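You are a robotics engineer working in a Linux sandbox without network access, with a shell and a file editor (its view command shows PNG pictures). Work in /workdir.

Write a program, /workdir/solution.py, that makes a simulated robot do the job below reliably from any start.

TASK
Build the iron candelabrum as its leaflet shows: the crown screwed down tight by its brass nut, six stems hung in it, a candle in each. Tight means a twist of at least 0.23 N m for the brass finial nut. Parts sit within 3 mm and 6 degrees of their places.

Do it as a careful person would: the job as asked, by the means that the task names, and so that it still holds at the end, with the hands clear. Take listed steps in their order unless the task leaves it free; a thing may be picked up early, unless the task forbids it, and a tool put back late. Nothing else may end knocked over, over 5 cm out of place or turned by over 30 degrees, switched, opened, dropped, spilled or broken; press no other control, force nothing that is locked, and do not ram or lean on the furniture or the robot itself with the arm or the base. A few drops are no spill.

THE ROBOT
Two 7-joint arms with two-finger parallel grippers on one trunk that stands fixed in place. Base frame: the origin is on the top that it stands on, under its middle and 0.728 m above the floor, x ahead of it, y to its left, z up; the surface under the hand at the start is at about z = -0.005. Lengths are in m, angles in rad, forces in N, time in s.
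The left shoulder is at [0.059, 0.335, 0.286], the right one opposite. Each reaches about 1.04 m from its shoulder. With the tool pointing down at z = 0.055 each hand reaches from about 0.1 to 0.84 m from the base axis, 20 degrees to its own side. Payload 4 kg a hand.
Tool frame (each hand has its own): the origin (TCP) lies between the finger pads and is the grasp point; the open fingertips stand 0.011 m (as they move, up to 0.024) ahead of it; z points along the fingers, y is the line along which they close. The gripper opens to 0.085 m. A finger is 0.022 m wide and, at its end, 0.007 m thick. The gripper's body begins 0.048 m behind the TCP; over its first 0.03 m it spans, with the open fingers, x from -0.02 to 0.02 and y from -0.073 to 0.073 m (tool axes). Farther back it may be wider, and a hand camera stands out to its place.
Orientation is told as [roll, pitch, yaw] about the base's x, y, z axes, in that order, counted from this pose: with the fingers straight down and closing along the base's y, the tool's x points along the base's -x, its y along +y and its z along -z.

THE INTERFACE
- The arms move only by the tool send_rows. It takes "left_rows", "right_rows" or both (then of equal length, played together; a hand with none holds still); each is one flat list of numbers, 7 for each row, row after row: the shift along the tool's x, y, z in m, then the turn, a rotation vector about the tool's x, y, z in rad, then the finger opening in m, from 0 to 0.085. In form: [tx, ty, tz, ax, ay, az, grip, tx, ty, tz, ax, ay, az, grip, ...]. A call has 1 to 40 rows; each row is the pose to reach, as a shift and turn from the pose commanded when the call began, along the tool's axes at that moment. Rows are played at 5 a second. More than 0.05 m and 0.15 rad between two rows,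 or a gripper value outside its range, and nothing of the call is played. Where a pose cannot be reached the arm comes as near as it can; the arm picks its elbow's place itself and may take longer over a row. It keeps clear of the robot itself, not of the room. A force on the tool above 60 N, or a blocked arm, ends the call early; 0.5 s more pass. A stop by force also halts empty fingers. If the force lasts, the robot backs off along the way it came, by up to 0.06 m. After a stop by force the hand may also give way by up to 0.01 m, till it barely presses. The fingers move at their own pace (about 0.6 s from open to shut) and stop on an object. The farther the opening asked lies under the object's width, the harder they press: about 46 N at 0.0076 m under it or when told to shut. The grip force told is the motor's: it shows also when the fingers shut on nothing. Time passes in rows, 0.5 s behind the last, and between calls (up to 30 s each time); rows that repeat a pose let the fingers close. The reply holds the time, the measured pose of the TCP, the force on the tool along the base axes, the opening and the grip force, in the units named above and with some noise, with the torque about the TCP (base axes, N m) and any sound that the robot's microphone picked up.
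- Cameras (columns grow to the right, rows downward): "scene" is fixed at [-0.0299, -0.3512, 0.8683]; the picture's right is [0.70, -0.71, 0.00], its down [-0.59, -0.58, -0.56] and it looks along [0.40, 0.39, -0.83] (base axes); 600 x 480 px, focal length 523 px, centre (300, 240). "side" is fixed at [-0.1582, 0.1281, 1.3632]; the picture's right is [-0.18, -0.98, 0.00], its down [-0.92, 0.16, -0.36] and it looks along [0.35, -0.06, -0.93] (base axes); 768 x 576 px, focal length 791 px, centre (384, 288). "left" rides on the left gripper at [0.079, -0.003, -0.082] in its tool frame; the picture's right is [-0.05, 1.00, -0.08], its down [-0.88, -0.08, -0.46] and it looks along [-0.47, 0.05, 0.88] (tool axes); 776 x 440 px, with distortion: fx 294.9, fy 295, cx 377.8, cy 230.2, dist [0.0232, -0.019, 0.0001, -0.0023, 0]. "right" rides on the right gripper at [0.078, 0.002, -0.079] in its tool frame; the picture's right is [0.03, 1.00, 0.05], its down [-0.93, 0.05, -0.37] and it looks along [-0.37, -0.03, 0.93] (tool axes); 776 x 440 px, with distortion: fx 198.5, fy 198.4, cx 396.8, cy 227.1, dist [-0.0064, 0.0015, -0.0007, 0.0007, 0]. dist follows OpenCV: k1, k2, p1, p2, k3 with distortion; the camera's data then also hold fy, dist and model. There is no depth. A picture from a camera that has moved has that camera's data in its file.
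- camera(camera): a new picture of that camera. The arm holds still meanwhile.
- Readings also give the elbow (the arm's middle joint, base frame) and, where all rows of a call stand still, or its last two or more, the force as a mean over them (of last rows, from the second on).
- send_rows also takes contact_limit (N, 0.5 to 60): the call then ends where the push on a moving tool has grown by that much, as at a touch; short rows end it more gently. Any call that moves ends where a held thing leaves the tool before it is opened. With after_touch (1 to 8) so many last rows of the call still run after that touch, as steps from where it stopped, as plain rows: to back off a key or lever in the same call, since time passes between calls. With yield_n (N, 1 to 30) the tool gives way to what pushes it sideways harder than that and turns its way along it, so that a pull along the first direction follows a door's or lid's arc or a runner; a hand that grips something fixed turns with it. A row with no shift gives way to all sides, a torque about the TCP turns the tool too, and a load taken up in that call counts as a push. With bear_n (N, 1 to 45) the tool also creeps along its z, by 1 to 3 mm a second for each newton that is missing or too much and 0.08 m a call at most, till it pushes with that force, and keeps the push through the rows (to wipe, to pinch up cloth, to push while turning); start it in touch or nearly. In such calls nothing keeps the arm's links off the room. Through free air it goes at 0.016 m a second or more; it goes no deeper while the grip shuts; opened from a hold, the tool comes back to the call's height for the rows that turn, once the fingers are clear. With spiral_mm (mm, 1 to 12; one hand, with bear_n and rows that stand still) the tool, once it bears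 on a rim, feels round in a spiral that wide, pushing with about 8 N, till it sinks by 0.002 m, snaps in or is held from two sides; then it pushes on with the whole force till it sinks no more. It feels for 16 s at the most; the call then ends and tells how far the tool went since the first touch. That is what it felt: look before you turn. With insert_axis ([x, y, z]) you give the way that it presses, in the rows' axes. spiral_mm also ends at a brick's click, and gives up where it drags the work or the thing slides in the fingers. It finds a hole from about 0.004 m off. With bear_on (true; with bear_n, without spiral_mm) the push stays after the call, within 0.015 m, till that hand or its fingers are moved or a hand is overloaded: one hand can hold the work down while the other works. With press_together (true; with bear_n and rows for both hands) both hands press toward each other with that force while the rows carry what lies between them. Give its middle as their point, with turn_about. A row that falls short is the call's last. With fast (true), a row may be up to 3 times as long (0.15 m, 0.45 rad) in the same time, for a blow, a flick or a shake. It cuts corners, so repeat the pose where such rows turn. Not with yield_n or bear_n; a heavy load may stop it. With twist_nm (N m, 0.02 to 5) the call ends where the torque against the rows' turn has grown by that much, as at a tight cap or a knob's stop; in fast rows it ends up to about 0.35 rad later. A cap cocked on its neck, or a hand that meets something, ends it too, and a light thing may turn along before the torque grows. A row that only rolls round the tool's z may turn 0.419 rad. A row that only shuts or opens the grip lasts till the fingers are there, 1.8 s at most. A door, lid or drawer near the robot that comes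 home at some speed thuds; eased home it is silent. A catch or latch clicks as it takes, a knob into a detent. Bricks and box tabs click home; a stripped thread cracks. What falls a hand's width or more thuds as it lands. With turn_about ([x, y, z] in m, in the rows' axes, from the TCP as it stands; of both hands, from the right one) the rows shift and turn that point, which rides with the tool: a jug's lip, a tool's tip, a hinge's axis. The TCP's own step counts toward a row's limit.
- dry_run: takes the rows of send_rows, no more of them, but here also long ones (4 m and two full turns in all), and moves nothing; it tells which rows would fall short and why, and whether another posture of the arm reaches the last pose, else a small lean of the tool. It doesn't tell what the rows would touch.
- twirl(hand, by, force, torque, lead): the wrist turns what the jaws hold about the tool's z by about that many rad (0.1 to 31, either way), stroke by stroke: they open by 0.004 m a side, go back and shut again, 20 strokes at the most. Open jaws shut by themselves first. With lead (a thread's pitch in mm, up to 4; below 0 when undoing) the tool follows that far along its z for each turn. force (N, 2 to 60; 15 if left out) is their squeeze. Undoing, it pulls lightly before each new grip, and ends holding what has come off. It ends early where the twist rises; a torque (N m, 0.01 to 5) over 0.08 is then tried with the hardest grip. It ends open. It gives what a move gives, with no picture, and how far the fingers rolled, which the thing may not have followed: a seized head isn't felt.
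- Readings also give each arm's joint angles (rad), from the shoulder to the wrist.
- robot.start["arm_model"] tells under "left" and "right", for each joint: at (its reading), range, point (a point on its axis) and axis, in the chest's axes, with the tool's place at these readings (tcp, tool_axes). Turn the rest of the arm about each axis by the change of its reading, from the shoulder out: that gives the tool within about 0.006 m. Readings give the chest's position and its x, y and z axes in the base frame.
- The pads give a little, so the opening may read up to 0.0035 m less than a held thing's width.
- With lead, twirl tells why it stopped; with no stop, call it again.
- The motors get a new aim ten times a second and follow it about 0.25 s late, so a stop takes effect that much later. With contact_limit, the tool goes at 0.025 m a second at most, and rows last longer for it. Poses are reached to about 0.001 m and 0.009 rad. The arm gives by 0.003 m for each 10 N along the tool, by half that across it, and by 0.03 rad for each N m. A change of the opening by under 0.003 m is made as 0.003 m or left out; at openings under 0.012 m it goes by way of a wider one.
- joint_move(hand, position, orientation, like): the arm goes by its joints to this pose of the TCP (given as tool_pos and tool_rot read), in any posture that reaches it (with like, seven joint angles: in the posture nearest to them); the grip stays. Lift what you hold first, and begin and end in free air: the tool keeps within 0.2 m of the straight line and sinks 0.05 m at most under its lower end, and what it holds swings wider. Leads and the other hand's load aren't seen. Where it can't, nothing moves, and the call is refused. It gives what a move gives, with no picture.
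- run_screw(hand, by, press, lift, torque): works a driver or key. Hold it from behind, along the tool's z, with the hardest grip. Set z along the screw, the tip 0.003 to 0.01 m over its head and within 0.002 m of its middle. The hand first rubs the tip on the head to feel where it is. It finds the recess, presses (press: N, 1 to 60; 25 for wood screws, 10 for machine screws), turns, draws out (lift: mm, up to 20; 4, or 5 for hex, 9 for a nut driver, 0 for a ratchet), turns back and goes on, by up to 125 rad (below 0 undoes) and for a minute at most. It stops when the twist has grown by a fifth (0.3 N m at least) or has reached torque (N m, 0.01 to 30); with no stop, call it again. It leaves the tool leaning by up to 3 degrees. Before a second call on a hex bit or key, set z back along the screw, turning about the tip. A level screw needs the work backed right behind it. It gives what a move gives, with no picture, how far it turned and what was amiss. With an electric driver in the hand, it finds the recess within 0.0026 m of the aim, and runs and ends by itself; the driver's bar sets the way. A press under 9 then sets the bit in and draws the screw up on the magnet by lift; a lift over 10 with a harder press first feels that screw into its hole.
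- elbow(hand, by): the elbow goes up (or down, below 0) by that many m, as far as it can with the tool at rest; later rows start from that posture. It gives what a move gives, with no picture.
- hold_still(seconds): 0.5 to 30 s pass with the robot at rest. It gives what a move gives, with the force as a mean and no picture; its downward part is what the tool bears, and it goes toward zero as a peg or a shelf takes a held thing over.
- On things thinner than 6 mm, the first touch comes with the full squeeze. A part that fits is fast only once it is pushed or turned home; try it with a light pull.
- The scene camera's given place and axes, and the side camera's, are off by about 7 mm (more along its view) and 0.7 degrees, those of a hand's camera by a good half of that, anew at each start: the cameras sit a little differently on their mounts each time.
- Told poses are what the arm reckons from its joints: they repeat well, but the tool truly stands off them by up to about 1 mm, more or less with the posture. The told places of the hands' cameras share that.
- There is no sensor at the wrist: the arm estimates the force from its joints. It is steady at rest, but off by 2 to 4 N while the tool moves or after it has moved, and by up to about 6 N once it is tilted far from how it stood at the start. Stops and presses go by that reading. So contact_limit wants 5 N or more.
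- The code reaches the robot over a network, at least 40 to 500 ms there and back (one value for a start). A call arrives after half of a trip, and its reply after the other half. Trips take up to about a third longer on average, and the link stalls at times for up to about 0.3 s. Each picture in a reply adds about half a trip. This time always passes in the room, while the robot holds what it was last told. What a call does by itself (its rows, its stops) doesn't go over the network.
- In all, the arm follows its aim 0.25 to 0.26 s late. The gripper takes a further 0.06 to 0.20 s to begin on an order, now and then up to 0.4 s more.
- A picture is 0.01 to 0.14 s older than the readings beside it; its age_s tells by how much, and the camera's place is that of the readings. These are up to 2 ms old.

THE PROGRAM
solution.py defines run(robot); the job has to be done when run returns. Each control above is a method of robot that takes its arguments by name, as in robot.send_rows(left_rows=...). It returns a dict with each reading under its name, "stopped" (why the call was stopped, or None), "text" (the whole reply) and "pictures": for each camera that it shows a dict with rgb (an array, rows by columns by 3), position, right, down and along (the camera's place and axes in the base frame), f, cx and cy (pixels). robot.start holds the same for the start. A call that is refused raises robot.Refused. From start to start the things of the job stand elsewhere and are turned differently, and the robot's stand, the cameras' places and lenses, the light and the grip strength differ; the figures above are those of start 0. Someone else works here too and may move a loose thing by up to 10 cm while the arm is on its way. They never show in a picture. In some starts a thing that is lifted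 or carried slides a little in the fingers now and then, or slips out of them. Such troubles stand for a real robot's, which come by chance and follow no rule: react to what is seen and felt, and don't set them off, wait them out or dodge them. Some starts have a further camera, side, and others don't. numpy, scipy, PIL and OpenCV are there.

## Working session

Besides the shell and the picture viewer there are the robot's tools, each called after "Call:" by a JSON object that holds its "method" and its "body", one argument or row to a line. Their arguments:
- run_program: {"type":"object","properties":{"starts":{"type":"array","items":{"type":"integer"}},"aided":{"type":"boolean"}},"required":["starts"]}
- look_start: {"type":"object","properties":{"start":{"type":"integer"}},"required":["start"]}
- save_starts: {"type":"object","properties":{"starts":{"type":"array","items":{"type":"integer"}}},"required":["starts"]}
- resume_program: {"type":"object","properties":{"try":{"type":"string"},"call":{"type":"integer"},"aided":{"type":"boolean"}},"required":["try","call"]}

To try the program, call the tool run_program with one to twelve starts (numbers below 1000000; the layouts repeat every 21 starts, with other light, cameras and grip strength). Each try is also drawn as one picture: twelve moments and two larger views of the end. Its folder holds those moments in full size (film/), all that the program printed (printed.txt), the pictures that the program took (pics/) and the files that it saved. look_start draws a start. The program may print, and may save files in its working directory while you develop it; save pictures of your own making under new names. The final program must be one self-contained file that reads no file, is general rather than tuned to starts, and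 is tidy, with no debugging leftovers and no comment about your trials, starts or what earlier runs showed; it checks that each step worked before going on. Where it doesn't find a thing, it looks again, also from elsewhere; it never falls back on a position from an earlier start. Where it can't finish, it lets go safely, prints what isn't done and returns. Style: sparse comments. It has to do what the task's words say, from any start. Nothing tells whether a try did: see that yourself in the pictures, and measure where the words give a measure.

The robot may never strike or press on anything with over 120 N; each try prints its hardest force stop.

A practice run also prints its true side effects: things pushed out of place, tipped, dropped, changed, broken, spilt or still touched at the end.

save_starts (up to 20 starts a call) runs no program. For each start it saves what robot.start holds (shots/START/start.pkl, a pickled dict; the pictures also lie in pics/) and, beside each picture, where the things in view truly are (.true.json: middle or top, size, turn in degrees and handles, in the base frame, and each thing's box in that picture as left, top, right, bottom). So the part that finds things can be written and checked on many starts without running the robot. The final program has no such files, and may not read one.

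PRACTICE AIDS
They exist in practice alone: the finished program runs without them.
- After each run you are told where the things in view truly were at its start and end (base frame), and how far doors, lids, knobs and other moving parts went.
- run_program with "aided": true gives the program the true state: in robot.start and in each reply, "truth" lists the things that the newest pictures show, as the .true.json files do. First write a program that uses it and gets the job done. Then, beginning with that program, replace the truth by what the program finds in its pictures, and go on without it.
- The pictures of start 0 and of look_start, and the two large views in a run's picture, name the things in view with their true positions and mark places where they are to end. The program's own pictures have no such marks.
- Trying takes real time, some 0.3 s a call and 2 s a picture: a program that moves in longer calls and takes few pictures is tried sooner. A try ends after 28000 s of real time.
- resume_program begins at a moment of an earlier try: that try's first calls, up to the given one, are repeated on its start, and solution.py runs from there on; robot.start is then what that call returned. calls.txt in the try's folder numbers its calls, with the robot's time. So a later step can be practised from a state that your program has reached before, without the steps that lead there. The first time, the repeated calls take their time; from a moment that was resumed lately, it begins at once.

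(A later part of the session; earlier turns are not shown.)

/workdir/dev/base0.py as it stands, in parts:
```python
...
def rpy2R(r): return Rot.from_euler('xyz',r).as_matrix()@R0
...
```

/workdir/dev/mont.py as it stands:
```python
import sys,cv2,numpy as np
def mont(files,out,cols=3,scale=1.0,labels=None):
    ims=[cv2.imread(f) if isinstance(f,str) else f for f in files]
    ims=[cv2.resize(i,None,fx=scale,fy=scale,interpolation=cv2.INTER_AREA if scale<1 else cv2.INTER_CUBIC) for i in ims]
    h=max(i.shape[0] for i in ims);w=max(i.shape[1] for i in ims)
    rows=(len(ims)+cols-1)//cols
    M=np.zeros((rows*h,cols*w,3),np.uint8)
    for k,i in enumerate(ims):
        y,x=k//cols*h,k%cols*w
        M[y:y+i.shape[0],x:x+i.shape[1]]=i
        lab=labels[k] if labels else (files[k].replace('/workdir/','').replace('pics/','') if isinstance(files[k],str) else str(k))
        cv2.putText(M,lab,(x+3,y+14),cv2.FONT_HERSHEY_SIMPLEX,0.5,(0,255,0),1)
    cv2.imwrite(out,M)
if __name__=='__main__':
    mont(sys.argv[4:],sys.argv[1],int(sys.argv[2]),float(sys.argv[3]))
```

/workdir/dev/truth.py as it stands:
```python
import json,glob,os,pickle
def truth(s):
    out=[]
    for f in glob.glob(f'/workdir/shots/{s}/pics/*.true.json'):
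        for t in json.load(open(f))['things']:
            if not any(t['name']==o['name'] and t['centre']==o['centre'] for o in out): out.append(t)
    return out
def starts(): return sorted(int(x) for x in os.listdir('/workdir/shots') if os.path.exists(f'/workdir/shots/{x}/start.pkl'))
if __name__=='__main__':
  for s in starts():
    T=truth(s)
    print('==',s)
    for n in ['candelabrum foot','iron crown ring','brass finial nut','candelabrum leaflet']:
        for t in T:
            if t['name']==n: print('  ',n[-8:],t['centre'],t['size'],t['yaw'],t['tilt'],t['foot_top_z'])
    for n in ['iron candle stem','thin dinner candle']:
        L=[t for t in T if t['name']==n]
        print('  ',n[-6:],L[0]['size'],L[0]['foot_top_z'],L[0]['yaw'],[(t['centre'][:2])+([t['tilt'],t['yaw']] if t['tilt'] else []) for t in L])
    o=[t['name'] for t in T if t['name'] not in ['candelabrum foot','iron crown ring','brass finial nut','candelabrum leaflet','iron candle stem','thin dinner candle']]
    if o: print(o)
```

View /workdir/v/a.png

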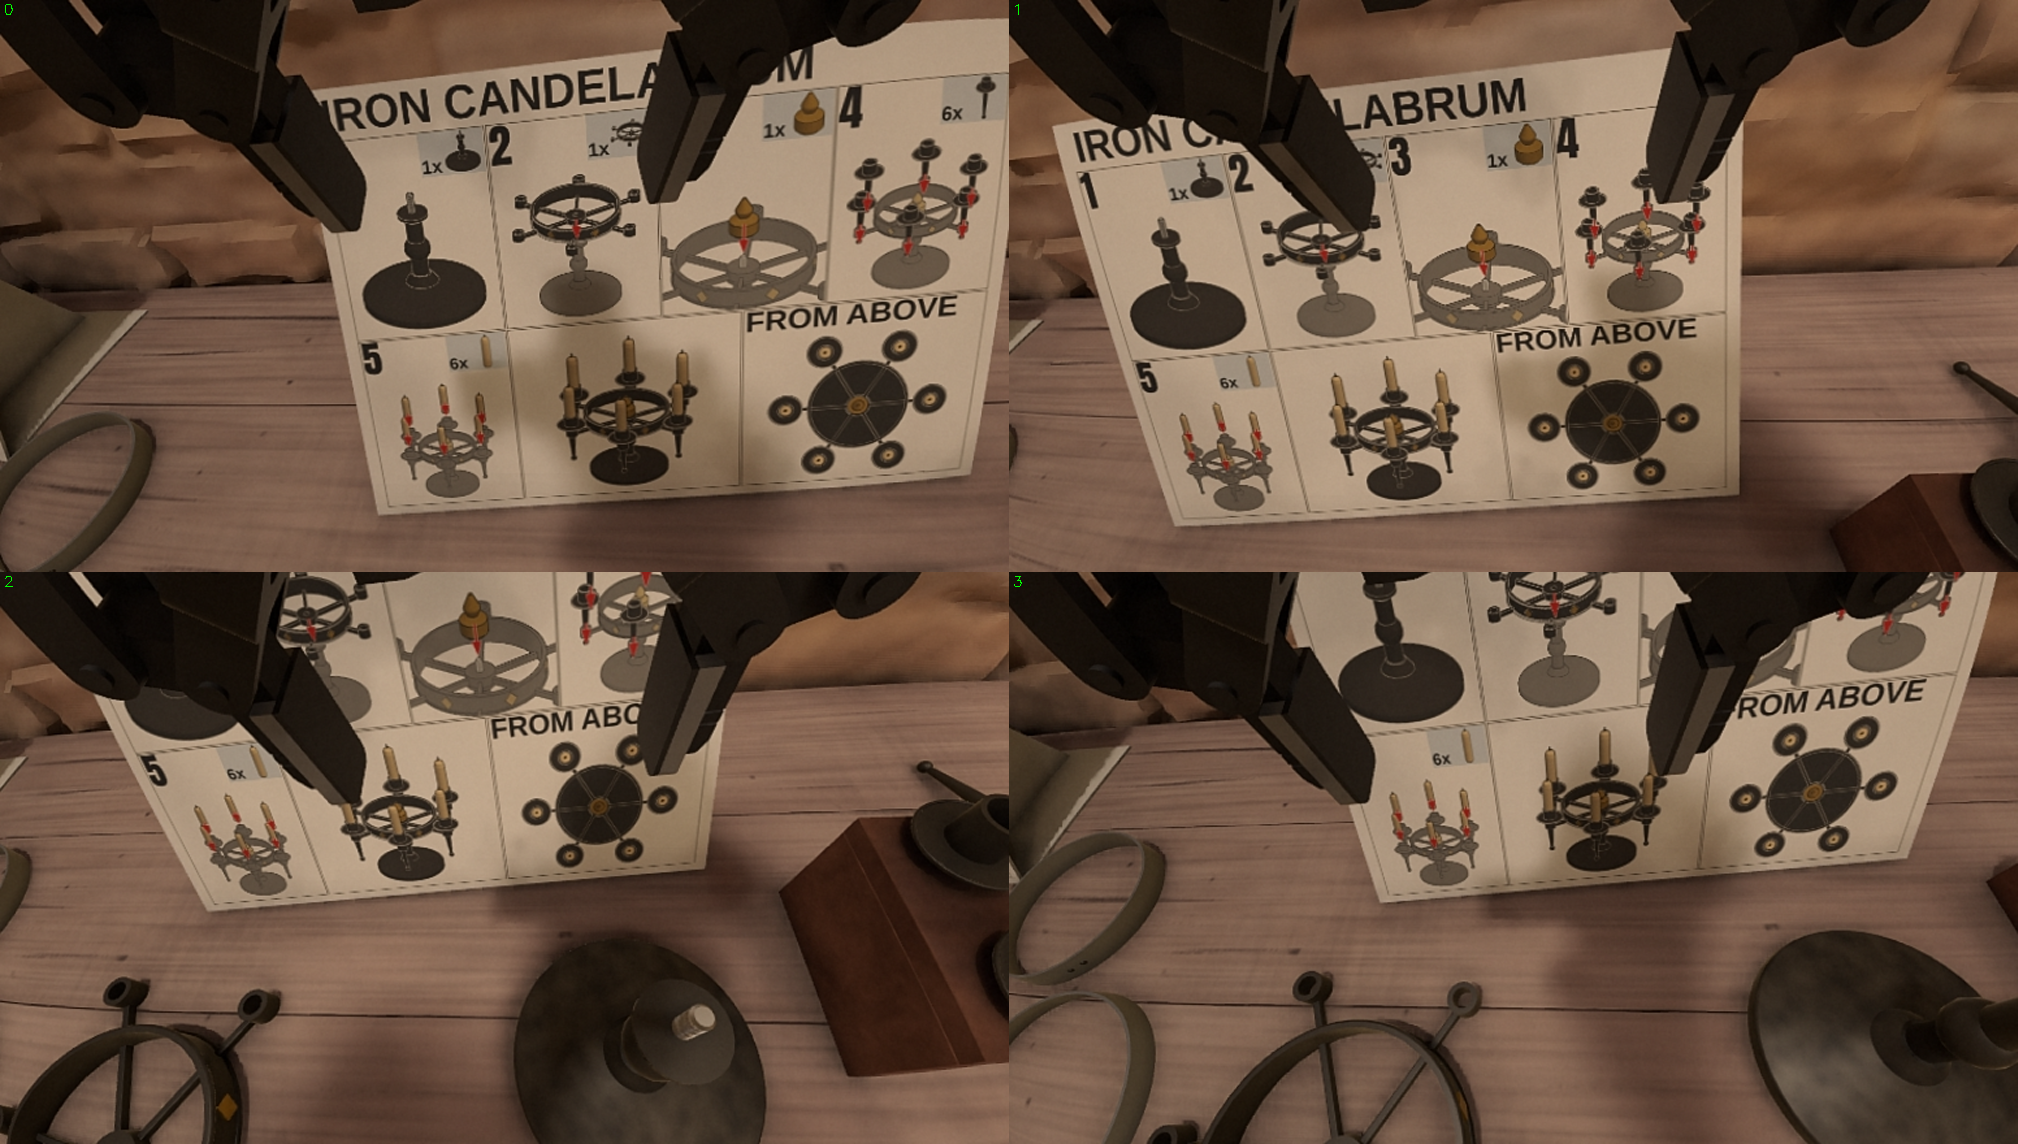

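View /workdir/v/b.png

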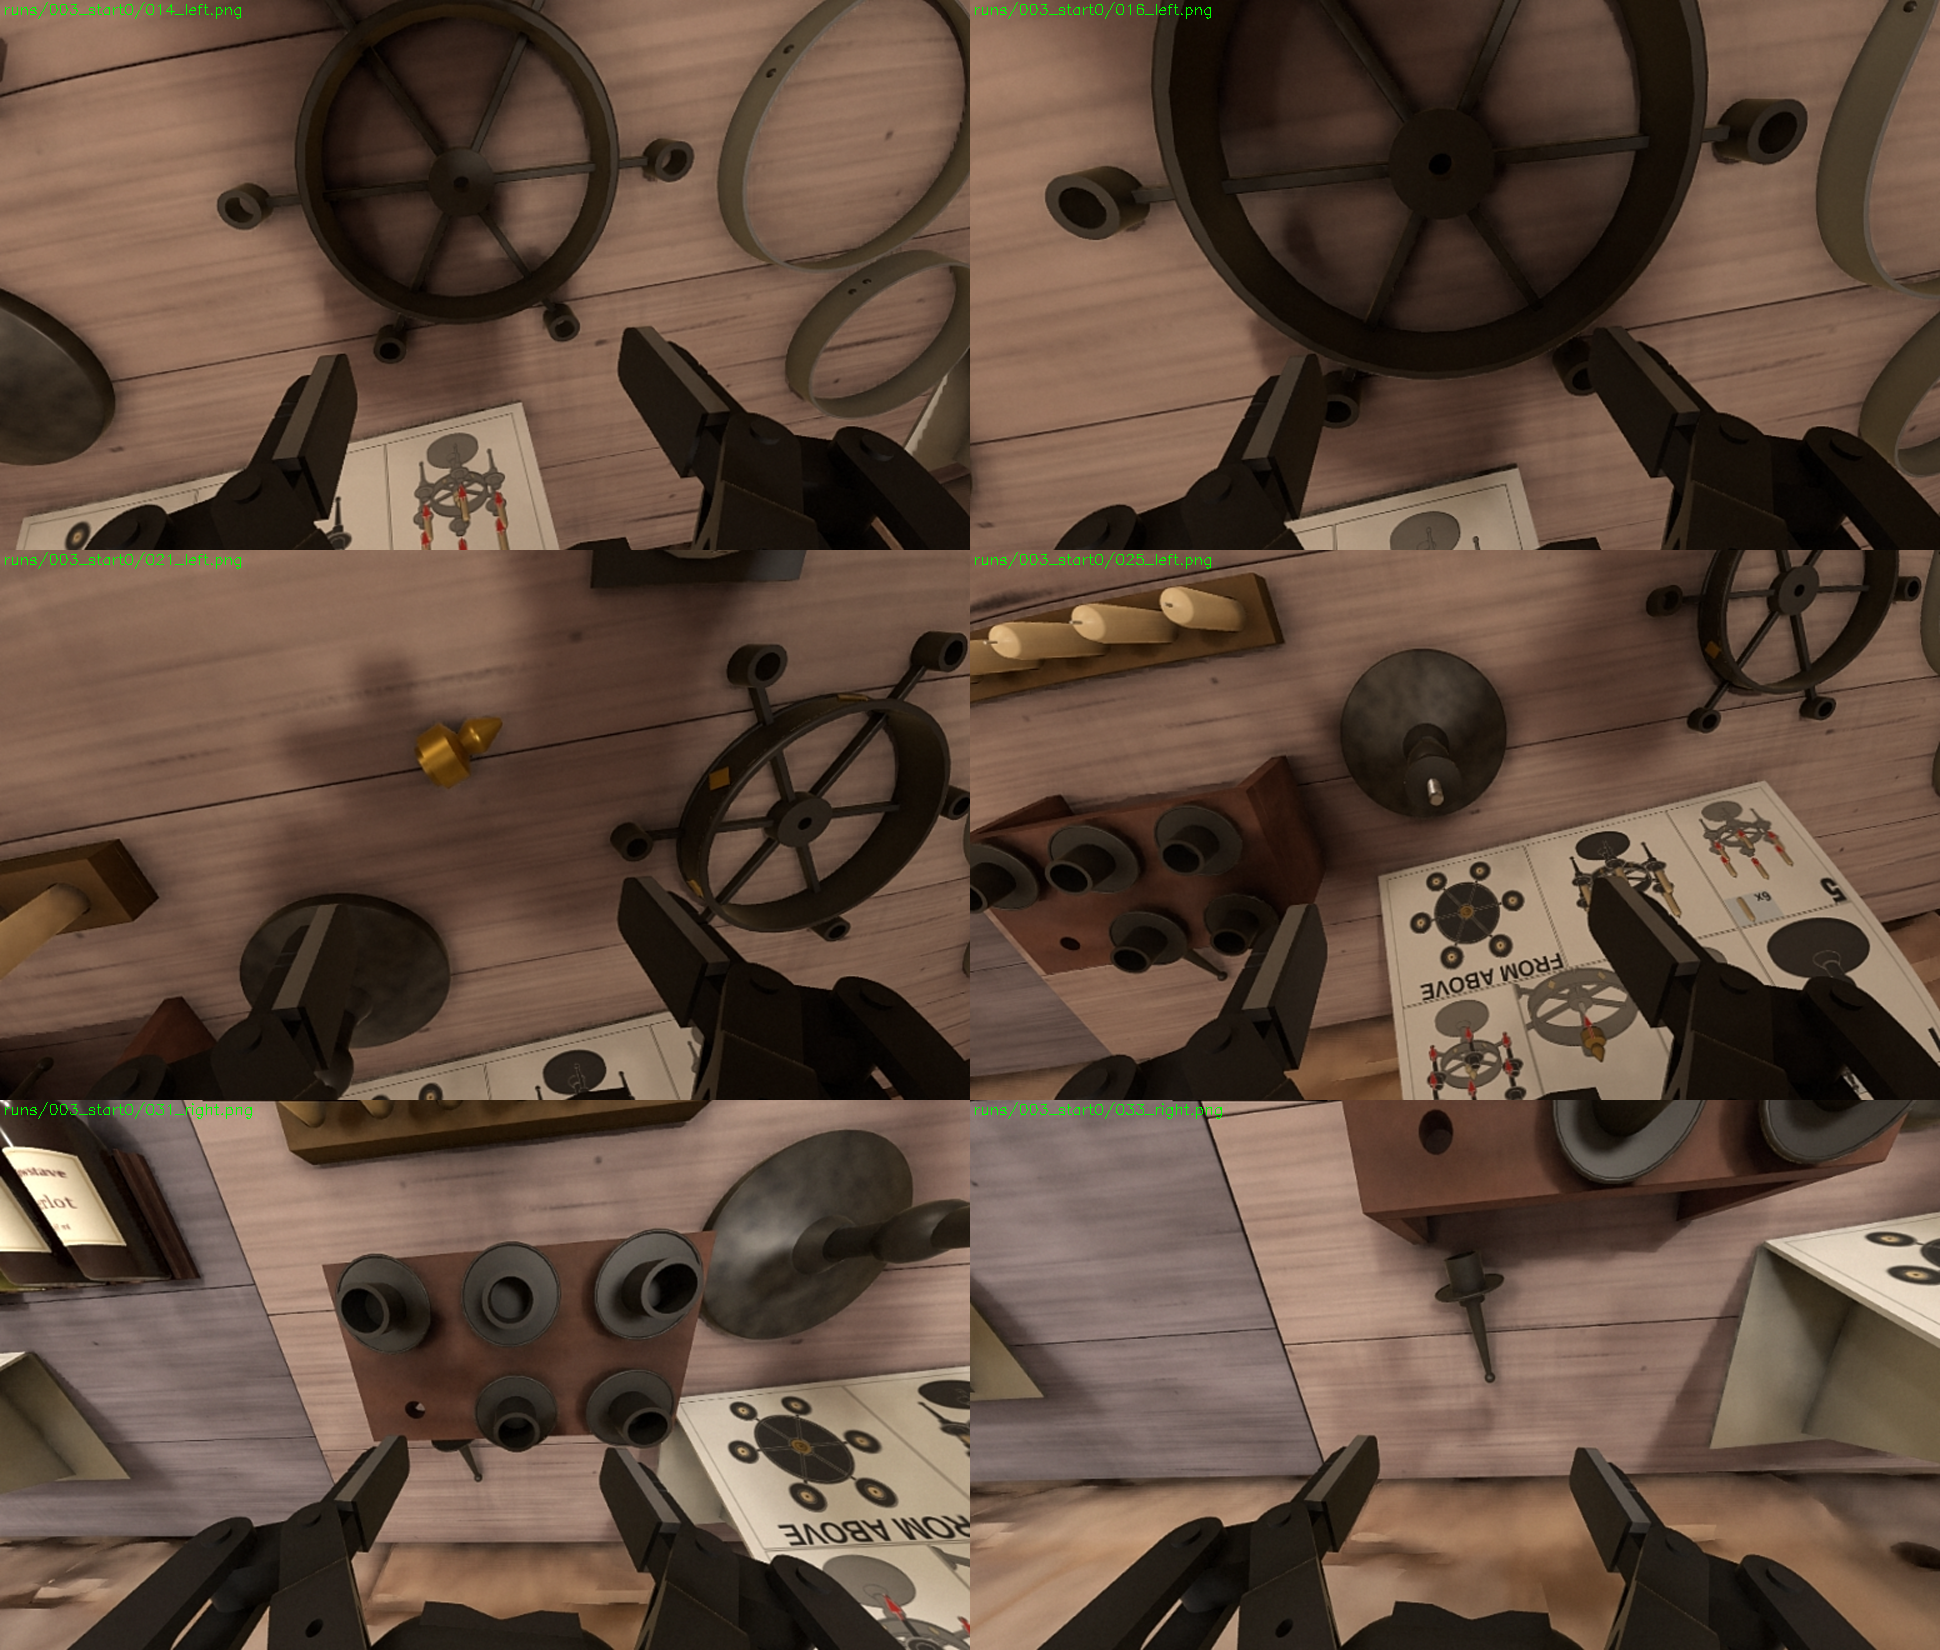

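```bash
cd /workdir; cat > dev/t1.py <<'E'
import pickle,numpy as np
from truth import *
from base0 import *
np.set_printoptions(precision=3,suppress=True,linewidth=200)
for s in starts()[:22]:
    d=pickle.load(open(f'/workdir/shots/{s}/start.pkl','rb'))
    for h in ('left','right'):
        p=np.array(d[h+'_tool_pos']);R=rpy2R(d[h+'_tool_rot']);c=d['pictures'][h]
        print(s,h[0],p,np.round(d[h+'_tool_rot'][2],2),'q7',d[h+'_joint angles'][6],R.T@(c['position']-p),(R.T@c['along']).round(2),c['rgb'].shape[:2],c['f'],c.get('model'),c.get('dist')[:2])
E
python3 dev/t1.py; python3 dev/mont.py v/a.png 2 1.2 shots/{4,10,12,15,17,22}/pics/000_right.png
```

```text
0 l [0.424 0.176 0.369] -0.0 q7 2.578 [ 0.079 -0.004 -0.082] [-0.47  0.05  0.88] (440, 776) 294.9 radial [ 0.023 -0.019]
0 r [ 0.404 -0.218  0.375] 0.0 q7 2.436 [ 0.077  0.003 -0.08 ] [-0.37 -0.03  0.93] (440, 776) 198.5 radial [-0.006  0.002]
2 l [ 0.458 -0.037  0.372] 0.0 q7 2.396 [ 0.081  0.002 -0.077] [-0.45 -0.05  0.89] (440, 776) 215.6 radial [ 0.02  -0.003]
2 r [ 0.351 -0.519  0.358] 0.0 q7 -2.512 [ 0.083  0.003 -0.083] [-0.42  0.02  0.91] (440, 776) 224.3 radial [-0.002 -0.002]
3 l [0.542 0.034 0.279] -0.0 q7 2.29 [ 0.08  -0.005 -0.077] [-0.39 -0.06  0.92] (440, 776) 316.5 radial [-0.004 -0.017]
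3 r [ 0.382 -0.387  0.312] -0.0 q7 -2.025 [ 0.081  0.    -0.084] [-0.49  0.02  0.87] (440, 776) 237.3 radial [ 0.019 -0.01 ]
4 l [ 0.376 -0.002  0.353] 0.0 q7 2.309 [ 0.079 -0.003 -0.079] [-0.38 -0.01  0.92] (440, 776) 234.2 radial [ 0.035 -0.006]
4 r [ 0.211 -0.781  0.306] 0.0 q7 -1.679 [ 0.08  -0.003 -0.081] [-0.45 -0.04  0.89] (440, 776) 191.0 radial [0.016 0.005]
5 l [0.539 0.059 0.319] -0.0 q7 2.52 [ 0.082 -0.006 -0.081] [-0.4  -0.05  0.92] (440, 776) 227.4 radial [ 0.027 -0.009]
5 r [ 0.438 -0.376  0.324] 0.0 q7 -2.559 [ 0.078 -0.    -0.08 ] [-0.37 -0.06  0.93] (440, 776) 232.0 radial [0.009 0.012]
6 l [0.423 0.177 0.351] -0.0 q7 2.356 [ 0.086  0.002 -0.083] [-0.43  0.04  0.9 ] (440, 776) 225.7 radial [0.053 0.007]
6 r [ 0.524 -0.249  0.267] 0.0 q7 2.578 [ 0.076 -0.003 -0.083] [-0.4  -0.03  0.92] (440, 776) 238.8 radial [ 0.053 -0.014]
7 l [ 0.452 -0.085  0.301] 0.0 q7 2.297 [ 0.081  0.003 -0.084] [-0.42 -0.04  0.9 ] (440, 776) 197.9 radial [0.014 0.001]
7 r [ 0.427 -0.619  0.276] 0.0 q7 -2.377 [ 0.079 -0.005 -0.085] [-0.36 -0.02  0.93] (440, 776) 231.6 radial [0.053 0.009]
8 l [0.459 0.013 0.38 ] 0.0 q7 2.381 [ 0.082 -0.001 -0.081] [-0.45 -0.05  0.89] (440, 776) 348.3 radial [-0.013 -0.023]
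8 r [ 0.392 -0.43   0.294] 0.0 q7 -2.3 [ 0.081  0.007 -0.081] [-0.49 -0.04  0.87] (440, 776) 261.9 radial [ 0.051 -0.022]
10 l [0.542 0.026 0.295] 0.0 q7 2.501 [ 0.084 -0.    -0.081] [-0.48 -0.06  0.88] (440, 776) 186.4 radial [ 0.053 -0.002]
10 r [ 0.34  -0.31   0.268] -0.0 q7 -2.398 [ 0.08   0.005 -0.081] [-0.39  0.04  0.92] (440, 776) 213.1 radial [-0.011  0.011]
11 l [0.441 0.129 0.297] 0.0 q7 2.484 [ 0.076  0.004 -0.083] [-0.48  0.    0.87] (440, 776) 204.1 radial [0.007 0.007]
11 r [ 0.33  -0.181  0.378] -0.0 q7 2.641 [ 0.082 -0.002 -0.082] [-0.42  0.01  0.91] (440, 776) 306.4 radial [-0.001 -0.014]
12 l [ 0.454 -0.076  0.374] 0.0 q7 2.354 [ 0.084  0.001 -0.082] [-0.37 -0.03  0.93] (440, 776) 250.6 radial [-0.014 -0.003]
12 r [ 0.408 -0.476  0.335] -0.0 q7 -2.513 [ 0.074  0.002 -0.079] [-0.38 -0.04  0.92] (440, 776) 251.6 radial [ 0.035 -0.013]
13 l [0.455 0.064 0.378] 0.0 q7 2.468 [ 0.082 -0.005 -0.083] [-0.44  0.05  0.9 ] (440, 776) 214.0 radial [-0.004  0.005]
13 r [ 0.448 -0.307  0.345] -0.0 q7 2.466 [ 0.084 -0.004 -0.085] [-0.47  0.03  0.88] (440, 776) 270.6 radial [ 0.029 -0.016]
14 l [ 0.458 -0.033  0.369] 0.0 q7 2.389 [ 0.082 -0.003 -0.084] [-0.49 -0.06  0.87] (440, 776) 223.1 radial [0.002 0.013]
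14 r [ 0.4   -0.482  0.353] 0.0 q7 -2.567 [ 0.081  0.003 -0.082] [-0.42  0.04  0.91] (440, 776) 224.2 radial [0.04 0.01]
15 l [0.452 0.078 0.349] 0.0 q7 2.485 [ 0.083 -0.    -0.084] [-0.45  0.06  0.89] (440, 776) 308.5 radial [ 0.04  -0.029]
15 r [ 0.443 -0.416  0.346] 0.0 q7 -2.508 [ 0.084 -0.003 -0.084] [-0.43 -0.03  0.9 ] (440, 776) 274.9 radial [ 0.004 -0.008]
16 l [0.43  0.164 0.345] 0.0 q7 2.536 [ 0.08   0.002 -0.082] [-0.36 -0.02  0.93] (440, 776) 202.4 radial [0.044 0.004]
16 r [ 0.514 -0.292  0.285] 0.0 q7 2.461 [ 0.076  0.002 -0.078] [-0.49 -0.06  0.87] (440, 776) 239.7 radial [-0.007  0.007]
17 l [0.542 0.025 0.281] -0.0 q7 2.461 [ 0.085 -0.005 -0.081] [-0.37  0.05  0.93] (440, 776) 216.0 radial [0.051 0.001]
17 r [ 0.447 -0.404  0.36 ] 0.0 q7 -2.562 [ 0.083  0.001 -0.08 ] [-0.46 -0.03  0.89] (440, 776) 248.0 radial [ 0.03  -0.014]
18 l [ 0.458 -0.048  0.374] 0.0 q7 2.37 [ 0.08   0.005 -0.082] [-0.37  0.01  0.93] (440, 776) 344.4 radial [ 0.016 -0.033]
18 r [ 0.424 -0.481  0.294] -0.0 q7 -2.506 [ 0.079 -0.005 -0.083] [-0.45 -0.05  0.89] (440, 776) 248.1 radial [ 0.045 -0.014]
19 l [0.459 0.032 0.367] 0.0 q7 2.477 [ 0.076 -0.006 -0.082] [-0.46  0.    0.89] (440, 776) 256.1 radial [ 0.029 -0.013]
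19 r [ 0.476 -0.457  0.327] 0.0 q7 -2.48 [ 0.077 -0.006 -0.08 ] [-0.49 -0.06  0.87] (440, 776) 205.2 radial [-0.01   0.006]
20 l [ 0.543 -0.01   0.317] 0.0 q7 2.468 [ 0.076  0.005 -0.079] [-0.41 -0.07  0.91] (440, 776) 241.7 radial [-0.023  0.022]
20 r [ 0.485 -0.464  0.35 ] 0.0 q7 -2.48 [ 0.078  0.006 -0.084] [-0.39  0.02  0.92] (440, 776) 203.2 radial [-0.024  0.006]
21 l [0.544 0.007 0.279] 0.0 q7 2.334 [ 0.081  0.001 -0.084] [-0.4  -0.05  0.91] (440, 776) 214.3 radial [0.031 0.003]
21 r [ 0.529 -0.429  0.301] 0.0 q7 -2.487 [ 0.08   0.005 -0.083] [-0.43 -0.    0.9 ] (440, 776) 219.8 radial [0.006 0.001]
22 l [ 0.457 -0.056  0.378] -0.0 q7 2.374 [ 0.08  -0.001 -0.082] [-0.4  -0.01  0.92] (440, 776) 261.6 radial [-0.009 -0.007]
22 r [ 0.374 -0.501  0.347] -0.0 q7 -2.58 [ 0.076  0.004 -0.079] [-0.47  0.02  0.88] (440, 776) 223.9 radial [-0.023  0.013]
23 l [ 0.535 -0.093  0.29 ] 0.0 q7 2.417 [ 0.081 -0.007 -0.08 ] [-0.4  -0.07  0.91] (440, 776) 233.7 radial [-0.017  0.012]
23 r [ 0.382 -0.507  0.357] 0.0 q7 -2.562 [ 0.08   0.003 -0.085] [-0.47 -0.04  0.88] (440, 776) 290.0 radial [ 0.048 -0.024]
```

View /workdir/v/a.png

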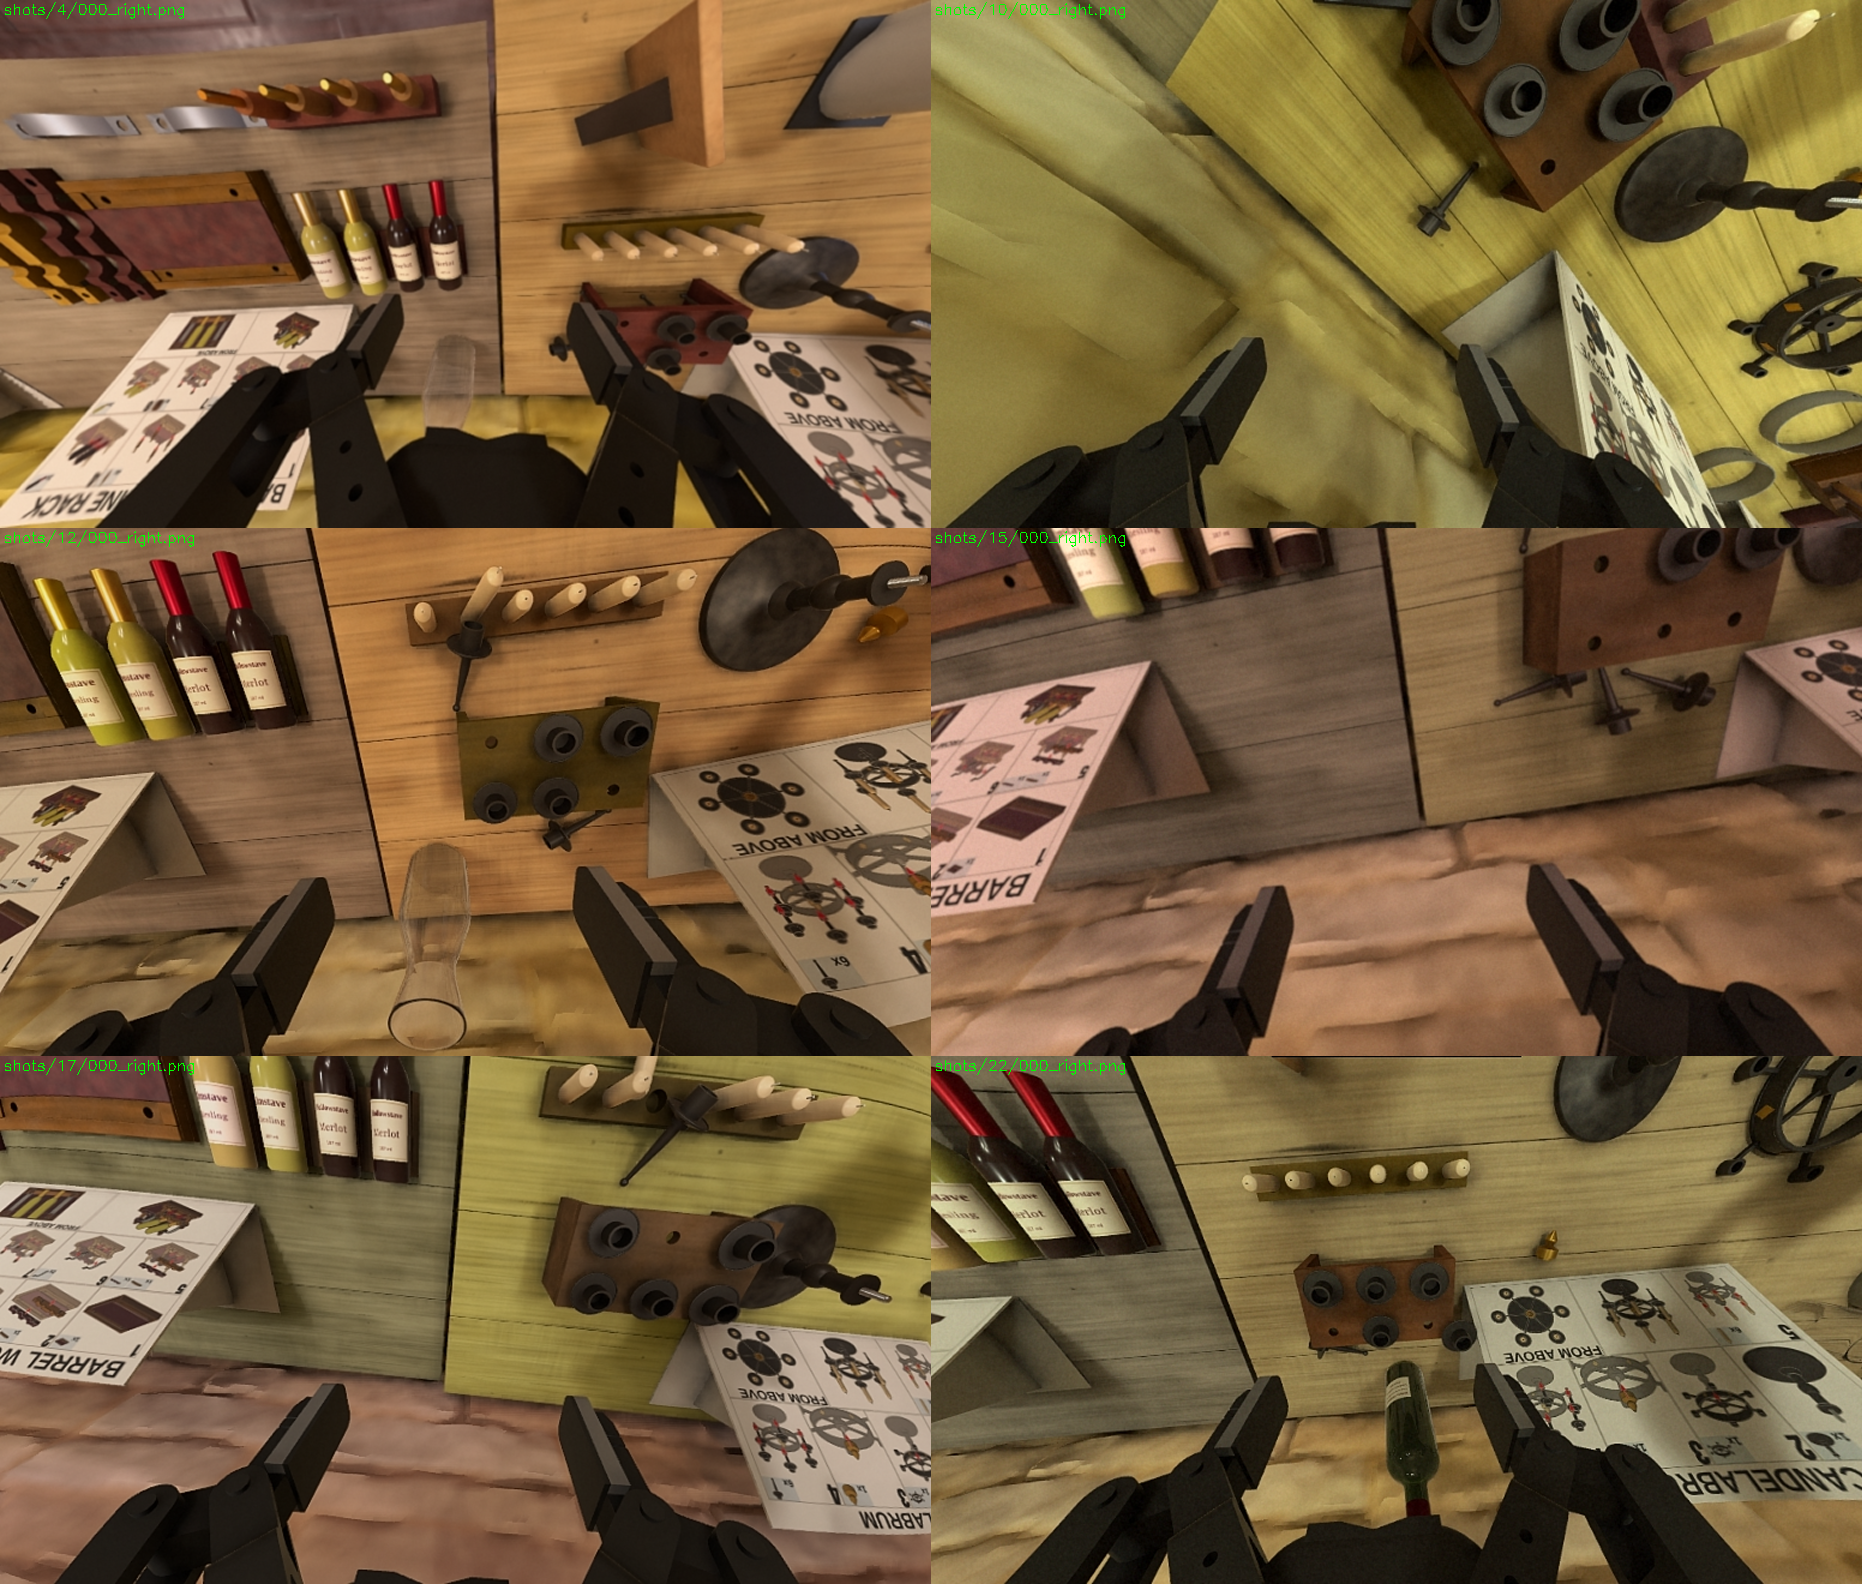

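```bash
cd /workdir; mkdir -p src; cat > dev/t2.py <<'E'
import pickle,numpy as np
from scipy.spatial.transform import Rotation as Rot
np.set_printoptions(precision=4,suppress=True,linewidth=200)
for s in (0,4):
  d=pickle.load(open(f'/workdir/shots/{s}/start.pkl','rb'))
  print(d['chest position'],d['chest axes'])
  for h in ('left','right'):
    m=d['arm_model'][h];T=np.eye(4);print(h,m['at'])
    for a,p,q in zip(m['axis'],m['point'],m['at']):
        a=np.array(a);a/=np.linalg.norm(a);p=np.array(p)
        if s==0:print(T[:3,:3]@a,T[:3,:3]@p+T[:3,3])
        S=np.eye(4);S[:3,:3]=Rot.from_rotvec(-q*a).as_matrix();S[:3,3]=p-S[:3,:3]@p
        T=T@S
    print(T[:3,:3]@m['tcp']+T[:3,3],(T[:3,:3]@np.array(m['tool_axes']).T).ravel())
E
python3 dev/t2.py; python3 -c "import numba" ; python3 -c "import torch"; python3 -c "import matplotlib; print('mpl')"; which gcc cc; python3 -V
```

```text
[-0.0001, -0.0001, 0.2858] [[1.0, 0.0, 0.0], [0.0, 1.0, 0.0], [0.0, 0.0, 1.0]]
left [-0.13073, 0.26005, -0.70407, 1.42209, 0.1672, 1.51948, 2.5775]
[ 0.  0. -1.] [ 0.06    0.33   -0.1283]
[-0.  1.  0.] [0.06   0.3353 0.    ]
[ 0.0001 -0.      1.    ] [0.06   0.3417 0.2104]
[-0.0001  1.     -0.    ] [0.06   0.3353 0.4208]
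[-0.0001  0.      1.    ] [0.06   0.329  0.6292]
[-0.0001  1.     -0.    ] [0.06   0.3289 0.7351]
[-0.0001 -0.0001  1.    ] [0.06   0.3287 0.9025]
[0.0599 0.3287 1.0446] [-1.      0.0001 -0.0001 -0.0001 -1.     -0.0001 -0.0001 -0.0001  1.    ]
right [-0.65118, 0.36792, -1.37131, 1.48929, 0.35971, 1.57638, 2.43665]
[0. 0. 1.] [ 0.06   -0.33   -0.1283]
[-0.  1.  0.] [ 0.06   -0.3354  0.    ]
[-0. -0. -1.] [ 0.06   -0.3417  0.2104]
[-0.0001  1.     -0.0001] [ 0.06   -0.3353  0.4208]
[-0.0001 -0.0001 -1.    ] [ 0.06   -0.3289  0.6292]
[-0.0002  1.     -0.0001] [ 0.06   -0.3287  0.7352]
[-0.0001 -0.0001 -1.    ] [ 0.0601 -0.3285  0.9027]
[ 0.0601 -0.3285  1.0447] [-1.      0.0003  0.0001 -0.0003 -1.      0.0001  0.0001  0.0001  1.    ]
[0.0, -0.0002, 0.2859] [[1.0, 0.0004, 0.0], [-0.0004, 1.0, 0.0], [0.0, 0.0, 1.0]]
left [0.75747, 0.35605, -0.07732, 1.2713, 0.0274, 1.51704, 2.3082]
[0.0598 0.3287 1.0446] [-1.      0.0002 -0.0001 -0.0002 -1.      0.0001 -0.0001  0.0001  1.    ]
right [-0.87738, 0.43616, 0.59219, 1.3624, -0.24086, 1.41441, -1.67953]
[ 0.06   -0.3288  1.0447] [-1.      0.0001  0.     -0.0001 -1.     -0.0001  0.     -0.0001  1.    ]
Python 3.13.15Traceback (most recent call last):
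  File "<string>", line 1, in <module>
    import numba
ModuleNotFoundError: No module named 'numba'
Traceback (most recent call last):
  File "<string>", line 1, in <module>
    import torch
ModuleNotFoundError: No module named 'torch'
Traceback (most recent call last):
  File "<string>", line 1, in <module>
    import matplotlib; print('mpl')
    ^^^^^^^^^^^^^^^^^
ModuleNotFoundError: No module named 'matplotlib'
which: no gcc in (/usr/local/sbin:/usr/local/bin:/usr/sbin:/usr/bin:/sbin:/bin)
which: no cc in (/usr/local/sbin:/usr/local/bin:/usr/sbin:/usr/bin:/sbin:/bin)
```

```bash
cd /workdir; cat > src/00_base.py <<'E'
"""Builds the iron candelabrum: crown, brass nut, six stems, six candles."""
import itertools
from dataclasses import dataclass, field

import cv2
import numpy as np
from scipy import ndimage, optimize, sparse, spatial
from scipy.spatial.transform import Rotation

EX, EY, EZ = np.eye(3)
TOOL_DOWN = np.diag([-1.0, 1.0, -1.0])
WIDE = 0.085


# ---------------------------------------------------------------- geometry

def norm(v):
    return np.linalg.norm(v, axis=-1)


def unit(v):
    v = np.asarray(v, float)
    return v / np.maximum(norm(v), 1e-12)[..., None]


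def rot(vector):
    return cv2.Rodrigues(np.asarray(vector, float))[0]


def rotvec(R):
    return Rotation.from_matrix(R).as_rotvec()


def pose(R=np.eye(3), p=(0, 0, 0)):
    T = np.eye(4)
    T[:3, :3], T[:3, 3] = R, p
    return T


def inverse(T):
    return pose(T[:3, :3].T, -T[:3, :3].T @ T[:3, 3])


def carry(T, points):
    return np.asarray(points) @ T[:3, :3].T + T[:3, 3]


def shifted(T, by):
    return pose(T[:3, :3], T[:3, 3] + by)


def turned(T, vector, about):
    R = rot(vector)
    return pose(R @ T[:3, :3], about + R @ (T[:3, 3] - about))


def between(A, B, share):
    turn = rotvec(A[:3, :3].T @ B[:3, :3])
    return pose(A[:3, :3] @ rot(turn * share), A[:3, 3] + share * (B[:3, 3] - A[:3, 3]))


def apart(A, B):
    return norm(A[:3, 3] - B[:3, 3]), norm(rotvec(A[:3, :3].T @ B[:3, :3]))


def heading(angle):
    return np.stack([np.cos(angle), np.sin(angle), np.zeros_like(angle)], -1)


def wrap(angle):
    return (angle + np.pi) % (2 * np.pi) - np.pi


def angle_of(a, b):
    return float(np.arccos(np.clip(unit(a) @ unit(b), -1, 1)))


def swing(a, b):
    """Rotation vector of the shortest turn that takes direction a to b."""
    normal = np.cross(a, b)
    if norm(normal) < 1e-9:
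        normal = np.cross(a, EX if abs(a[0]) < 0.9 else EY)
    return unit(normal) * angle_of(a, b)


def along_axis(axis, p):
    return pose(rot(swing(EZ, unit(axis))), p)


def tool_down(p, yaw):
    return pose(rot(EZ * yaw) @ TOOL_DOWN, p)


def from_readings(position, angles):
    return pose(Rotation.from_euler('xyz', angles).as_matrix() @ TOOL_DOWN, position)


def as_angles(T):
    R = T[:3, :3] @ TOOL_DOWN
    return [float(np.arctan2(R[2, 1], R[2, 2])), float(-np.arcsin(np.clip(R[2, 0], -1, 1))),
            float(np.arctan2(R[1, 0], R[0, 0]))]


E
cat > src/10_kin.py <<'E'
# ---------------------------------------------------------------- arm kinematics

def turns_about(axis, angles):
    K = np.cross(np.eye(3), axis)
    angles = np.asarray(angles)[..., None, None]
    return np.eye(3) + np.sin(angles) * K + (1 - np.cos(angles)) * (K @ K)


class Chain:
    """One arm, from the model that the robot tells."""

    def __init__(self, model, chest):
        self.axes, self.points = [], []
        back = chest.copy()
        for axis, point, at in zip(unit(model['axis']), np.array(model['point']), model['at']):
            self.axes.append(back[:3, :3] @ axis)
            self.points.append(carry(back, point))
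            back = back @ turned(np.eye(4), -at * axis, point)
        self.home = back @ pose(np.array(model['tool_axes']).T, model['tcp'])
        self.low, self.high = np.array(model['range']).T
        self.signs = np.sign(np.sum(self.axes, axis=1))
        self.shoulder = np.array([*self.points[0][:2], self.points[1][2]])
        self.upper, self.fore, self.hand = np.diff([p[2] for p in self.points[1::2]] + [self.home[2, 3]])

    def forward(self, q):
        """Tool poses, joint places and joint axes for an array of postures."""
        q = np.asarray(q)
        R, p = np.broadcast_to(np.eye(3), q.shape[:-1] + (3, 3)), np.zeros(q.shape[:-1] + (3,))
        places, axes = [], []
        for j, (axis, point) in enumerate(zip(self.axes, self.points)):
            places.append(R @ point + p)
            axes.append(R @ axis)
            R = R @ turns_about(axis, q[..., j])
            p = places[-1] - R @ point
        T = np.zeros(q.shape[:-1] + (4, 4))
        T[..., :3, :3], T[..., :3, 3], T[..., 3, 3] = R, p, 1
        return T @ self.home, np.stack(places, -2), np.stack(axes, -2)

    def margin(self, q):
        return np.minimum(q - self.low, self.high - q)

    def postures(self, T, swivels=(0, -0.4, 0.4, -0.8, 0.8)):
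        """Rough postures that put the tool at T, with the elbow swung by these angles from its top."""
        reach = T[:3, 3] - self.hand * T[:3, 2] - self.shoulder
        span = norm(reach)
        bend = (span ** 2 - self.upper ** 2 - self.fore ** 2) / (2 * self.upper * self.fore)
        if abs(bend) >= 1:
            return np.zeros((0, 7))
        q4, out = np.arccos(bend), reach / span
        top = unit(EZ - out[2] * out)
        swivels = np.asarray(swivels, float)[:, None]
        side = np.cos(swivels) * top + np.sin(swivels) * np.cross(out, top)
        lift = np.arctan2(self.fore * np.sin(q4), self.upper + self.fore * bend)
        z, y = np.cos(lift) * out + np.sin(lift) * side, np.cross(side, out)
        upper = np.stack([np.cross(y, z), y, z], -1)
        wrist = np.swapaxes(upper @ rot(EY * q4), 1, 2) @ T[:3, :3] @ self.home[:3, :3].T

        def zyz(R, s):
            return np.stack([np.arctan2(s * R[:, 1, 2], s * R[:, 0, 2]), s * np.arccos(np.clip(R[:, 2, 2], -1, 1)),
                             np.arctan2(s * R[:, 2, 1], -s * R[:, 2, 0])], -1)

        q = self.signs * np.vstack([np.hstack([zyz(upper, a), np.full((len(z), 1), q4), zyz(wrist, b)])
                                    for a in (1, -1) for b in (1, -1)])
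        return q[self.margin(q).min(axis=1) > 0]

    def solve(self, T, q):
        """The posture next to q that puts the tool at T, or None."""
        for _ in range(12):
            now, places, axes = self.forward(q)
            error = np.r_[T[:3, 3] - now[:3, 3], 0.3 * cv2.Rodrigues(T[:3, :3] @ now[:3, :3].T)[0].ravel()]
            if norm(error) < 3e-4:
                return q
            J = np.hstack([np.cross(axes, now[:3, 3] - places), 0.3 * axes]).T
            step = J.T @ np.linalg.solve(J @ J.T + 1e-5 * np.eye(6), error)
            q = q + step * min(1, 0.4 / abs(step).max())
        return None


E
cat > dev/exp_base.py <<'E'
class XArm:
    def __init__(s,robot,name):
        s.robot=robot;s.name=name;st=robot.start
        s.chain=Chain(st['arm_model'][name],pose(np.array(st['chest axes']).T,st['chest position'])) if 'arm_model' in st else None
        s.take(st);s.T=s.M.copy();s.g=min(0.085,st[name+'_gripper_width'])
    def take(s,r):
        s.r=r;s.M=from_readings(r[s.name+'_tool_pos'],r[s.name+'_tool_rot']);s.q=np.array(r[s.name+'_joint angles']);s.F=np.array(r[s.name+'_ft_force'])
    def log(s,tag):
        r=s.r
        extra=[l for l in r['text'].split('\n') if not l.startswith(('t:','left_','right_','chest','left joints','right joints'))]
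        print(tag,s.name,'t',r['t'],'cmd',s.T[:3,3].round(4),'err',((s.M[:3,3]-s.T[:3,3])*1000).round(1),rotvec(s.M[:3,:3]@s.T[:3,:3].T).round(3),'F',r[s.name+'_ft_force'],r[s.name+'_moment'],'w',r[s.name+'_gripper_width'],r[s.name+'_grasp_force'],r['stopped'] or '',extra or '')
    def move(s,T=None,g=None,v=0.04,w=0.13,hold=0,**kw):
        T=s.T if T is None else T;g=s.g if g is None else g
        d,a=apart(s.T,T);n=max(1,int(np.ceil(max(d/v,a/w))))
        P=[between(s.T,T,k/n) for k in range(1,n+1)]+[T]*hold
        for i in range(0,len(P),40):
            rows=[]
            for Q in P[i:i+40]:
                D=inverse(s.T)@Q;rows+=list(D[:3,3])+list(rotvec(D[:3,:3]))+[g]
            s.take(s.robot.send_rows(**{s.name+'_rows':[float(x) for x in rows]},**kw))
            s.T,s.g=Q,g
            s.log('move')
            if s.r['stopped'] or apart(s.T,s.M)[0]>0.004 or 'bear_n' in kw:
                s.T=s.M.copy();break
        return s.r
    def jump(s,T):
        Q=s.chain.postures(T)
        if not len(Q): print('no posture',T[:3,3]);return False
        cost=abs(Q-s.q).sum(1)+3*np.maximum(0,0.5-s.chain.margin(Q)).sum(1)-5*s.chain.forward(Q)[1][:,3,2]
        q=s.chain.solve(T,Q[np.argmin(cost)]);q0=s.q
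        try: s.take(s.robot.joint_move(hand=s.name,position=T[:3,3].tolist(),orientation=as_angles(T),like=q.tolist()))
        except s.robot.Refused as e: print('refused',e,q.round(2));return False
        s.T=T;s.log('jump');print('   q0',q0.round(2),'want',q.round(2),'got',s.q.round(2));return True
    def look(s,target,dist,azim,elev,roll=0):
        d=-(np.cos(elev)*heading(azim)+np.sin(elev)*EZ)
        y=np.cross(EZ,-heading(azim))*(1 if roll==0 else -1)
        R=np.stack([np.cross(y,d),y,d],1)@rot(EY*0.2)
        return pose(R,np.array(target)-d*dist-R@np.array([0.08,0,-0.08]))
    def snap(s):
        return s.robot.camera(camera=s.name)
E
cat > dev/e1.py <<'E'
def run(robot):
    L=XArm(robot,'left');R=XArm(robot,'right');pi=np.pi
    def shot(A,T,j=False):
        if j: A.jump(T)
        else: A.move(T,hold=1)
        A.snap()
    R.jump(tool_down([0.3,-0.5,0.38],0))
    for p,y in (([0.40,0.25,0.33],0),([0.32,0.12,0.25],0.5),([0.30,0.15,0.25],1.6),([0.25,0.3,0.22],2.4),([0.27,0.1,0.22],3.1),([0.27,0.2,0.25],4.5)):
        shot(L,tool_down(p,y),True)
    top=[0.346,0.125,0.12]
    shot(L,L.look(top,0.17,0.3,1.3),True)
    shot(L,L.look(top,0.17,-1.5,0.9))
    L.move(shifted(L.T,EZ*0.12))
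    shot(L,L.look([0.346,0.125,0.09],0.2,1.7,0.3,1),True)
    L.move(shifted(L.T,EZ*0.12))
    c=[0.246,0.43,0.01]
    shot(L,L.look(c,0.22,0,1.4),True)
    shot(L,L.look(c,0.16,0,1.2))
    shot(L,L.look(c,0.2,0.9,0.85))
    shot(L,L.look(c,0.2,-0.9,0.95))
    shot(L,L.look([0.25,0.54,0.01],0.14,1.0,1.1))
    n=[0.18,0.217,0.01]
    L.move(shifted(L.T,EZ*0.12))
    shot(L,L.look(n,0.14,-0.5,1.2))
    shot(L,L.look(n,0.15,-1.3,0.95))
    L.move(shifted(L.T,EZ*0.2))
    L.jump(tool_down([0.36,0.45,0.36],1.5))
    R.jump(tool_down([0.35,-0.1,0.33],0))
    for p,y in (([0.45,-0.1,0.25],0),([0.35,-0.05,0.25],0.7),([0.36,-0.15,0.22],1.6),([0.30,-0.05,0.25],2.4),([0.4,-0.15,0.2],3.1),([0.35,-0.2,0.2],4.5)):
        shot(R,tool_down(p,y),True)
    st=[0.394,-0.17,0.11]
    shot(R,R.look(st,0.13,-1.5,1.4))
    shot(R,R.look(st,0.14,-1.5,0.7))
    R.move(shifted(R.T,EZ*0.15))
    ly=[0.553,-0.141,0.015]
    R.move(shifted(R.look(ly,0.14,-1.5,1.4),EZ*0.15))
    shot(R,R.look(ly,0.135,-1.5,1.4))
    shot(R,R.look(ly,0.15,-1.4,0.9))
    R.move(shifted(R.T,EZ*0.2))
    ca=[0.272,-0.243,0.07]
    shot(R,R.look(ca,0.15,-1.5,1.4))
    R.move(shifted(R.T,EZ*0.15))
    shot(R,R.look([0.247,-0.003,0.06],0.15,0.9,1.3),True)
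    R.move(shifted(R.T,EZ*0.15))
    R.move(shifted(R.look(n,0.15,1.0,1.4),EZ*0.2))
    shot(R,R.look(n,0.135,1.0,1.4))
    R.move(shifted(R.T,EZ*0.25))
    shot(R,R.look([0,0,0.1],0.3,0,0.5),True)
    shot(R,R.look([0.36,0.45,0.45],0.3,-1.64,0.0,1),True)
    L.jump(tool_down([0.36,0.45,0.36],3.07));R.snap()
    L.move(g=0.02,hold=4);R.snap();L.snap()
    robot.camera(camera='scene')
E
cat src/00_base.py src/10_kin.py dev/exp_base.py dev/e1.py > solution.py
```

```text
(no output)
```

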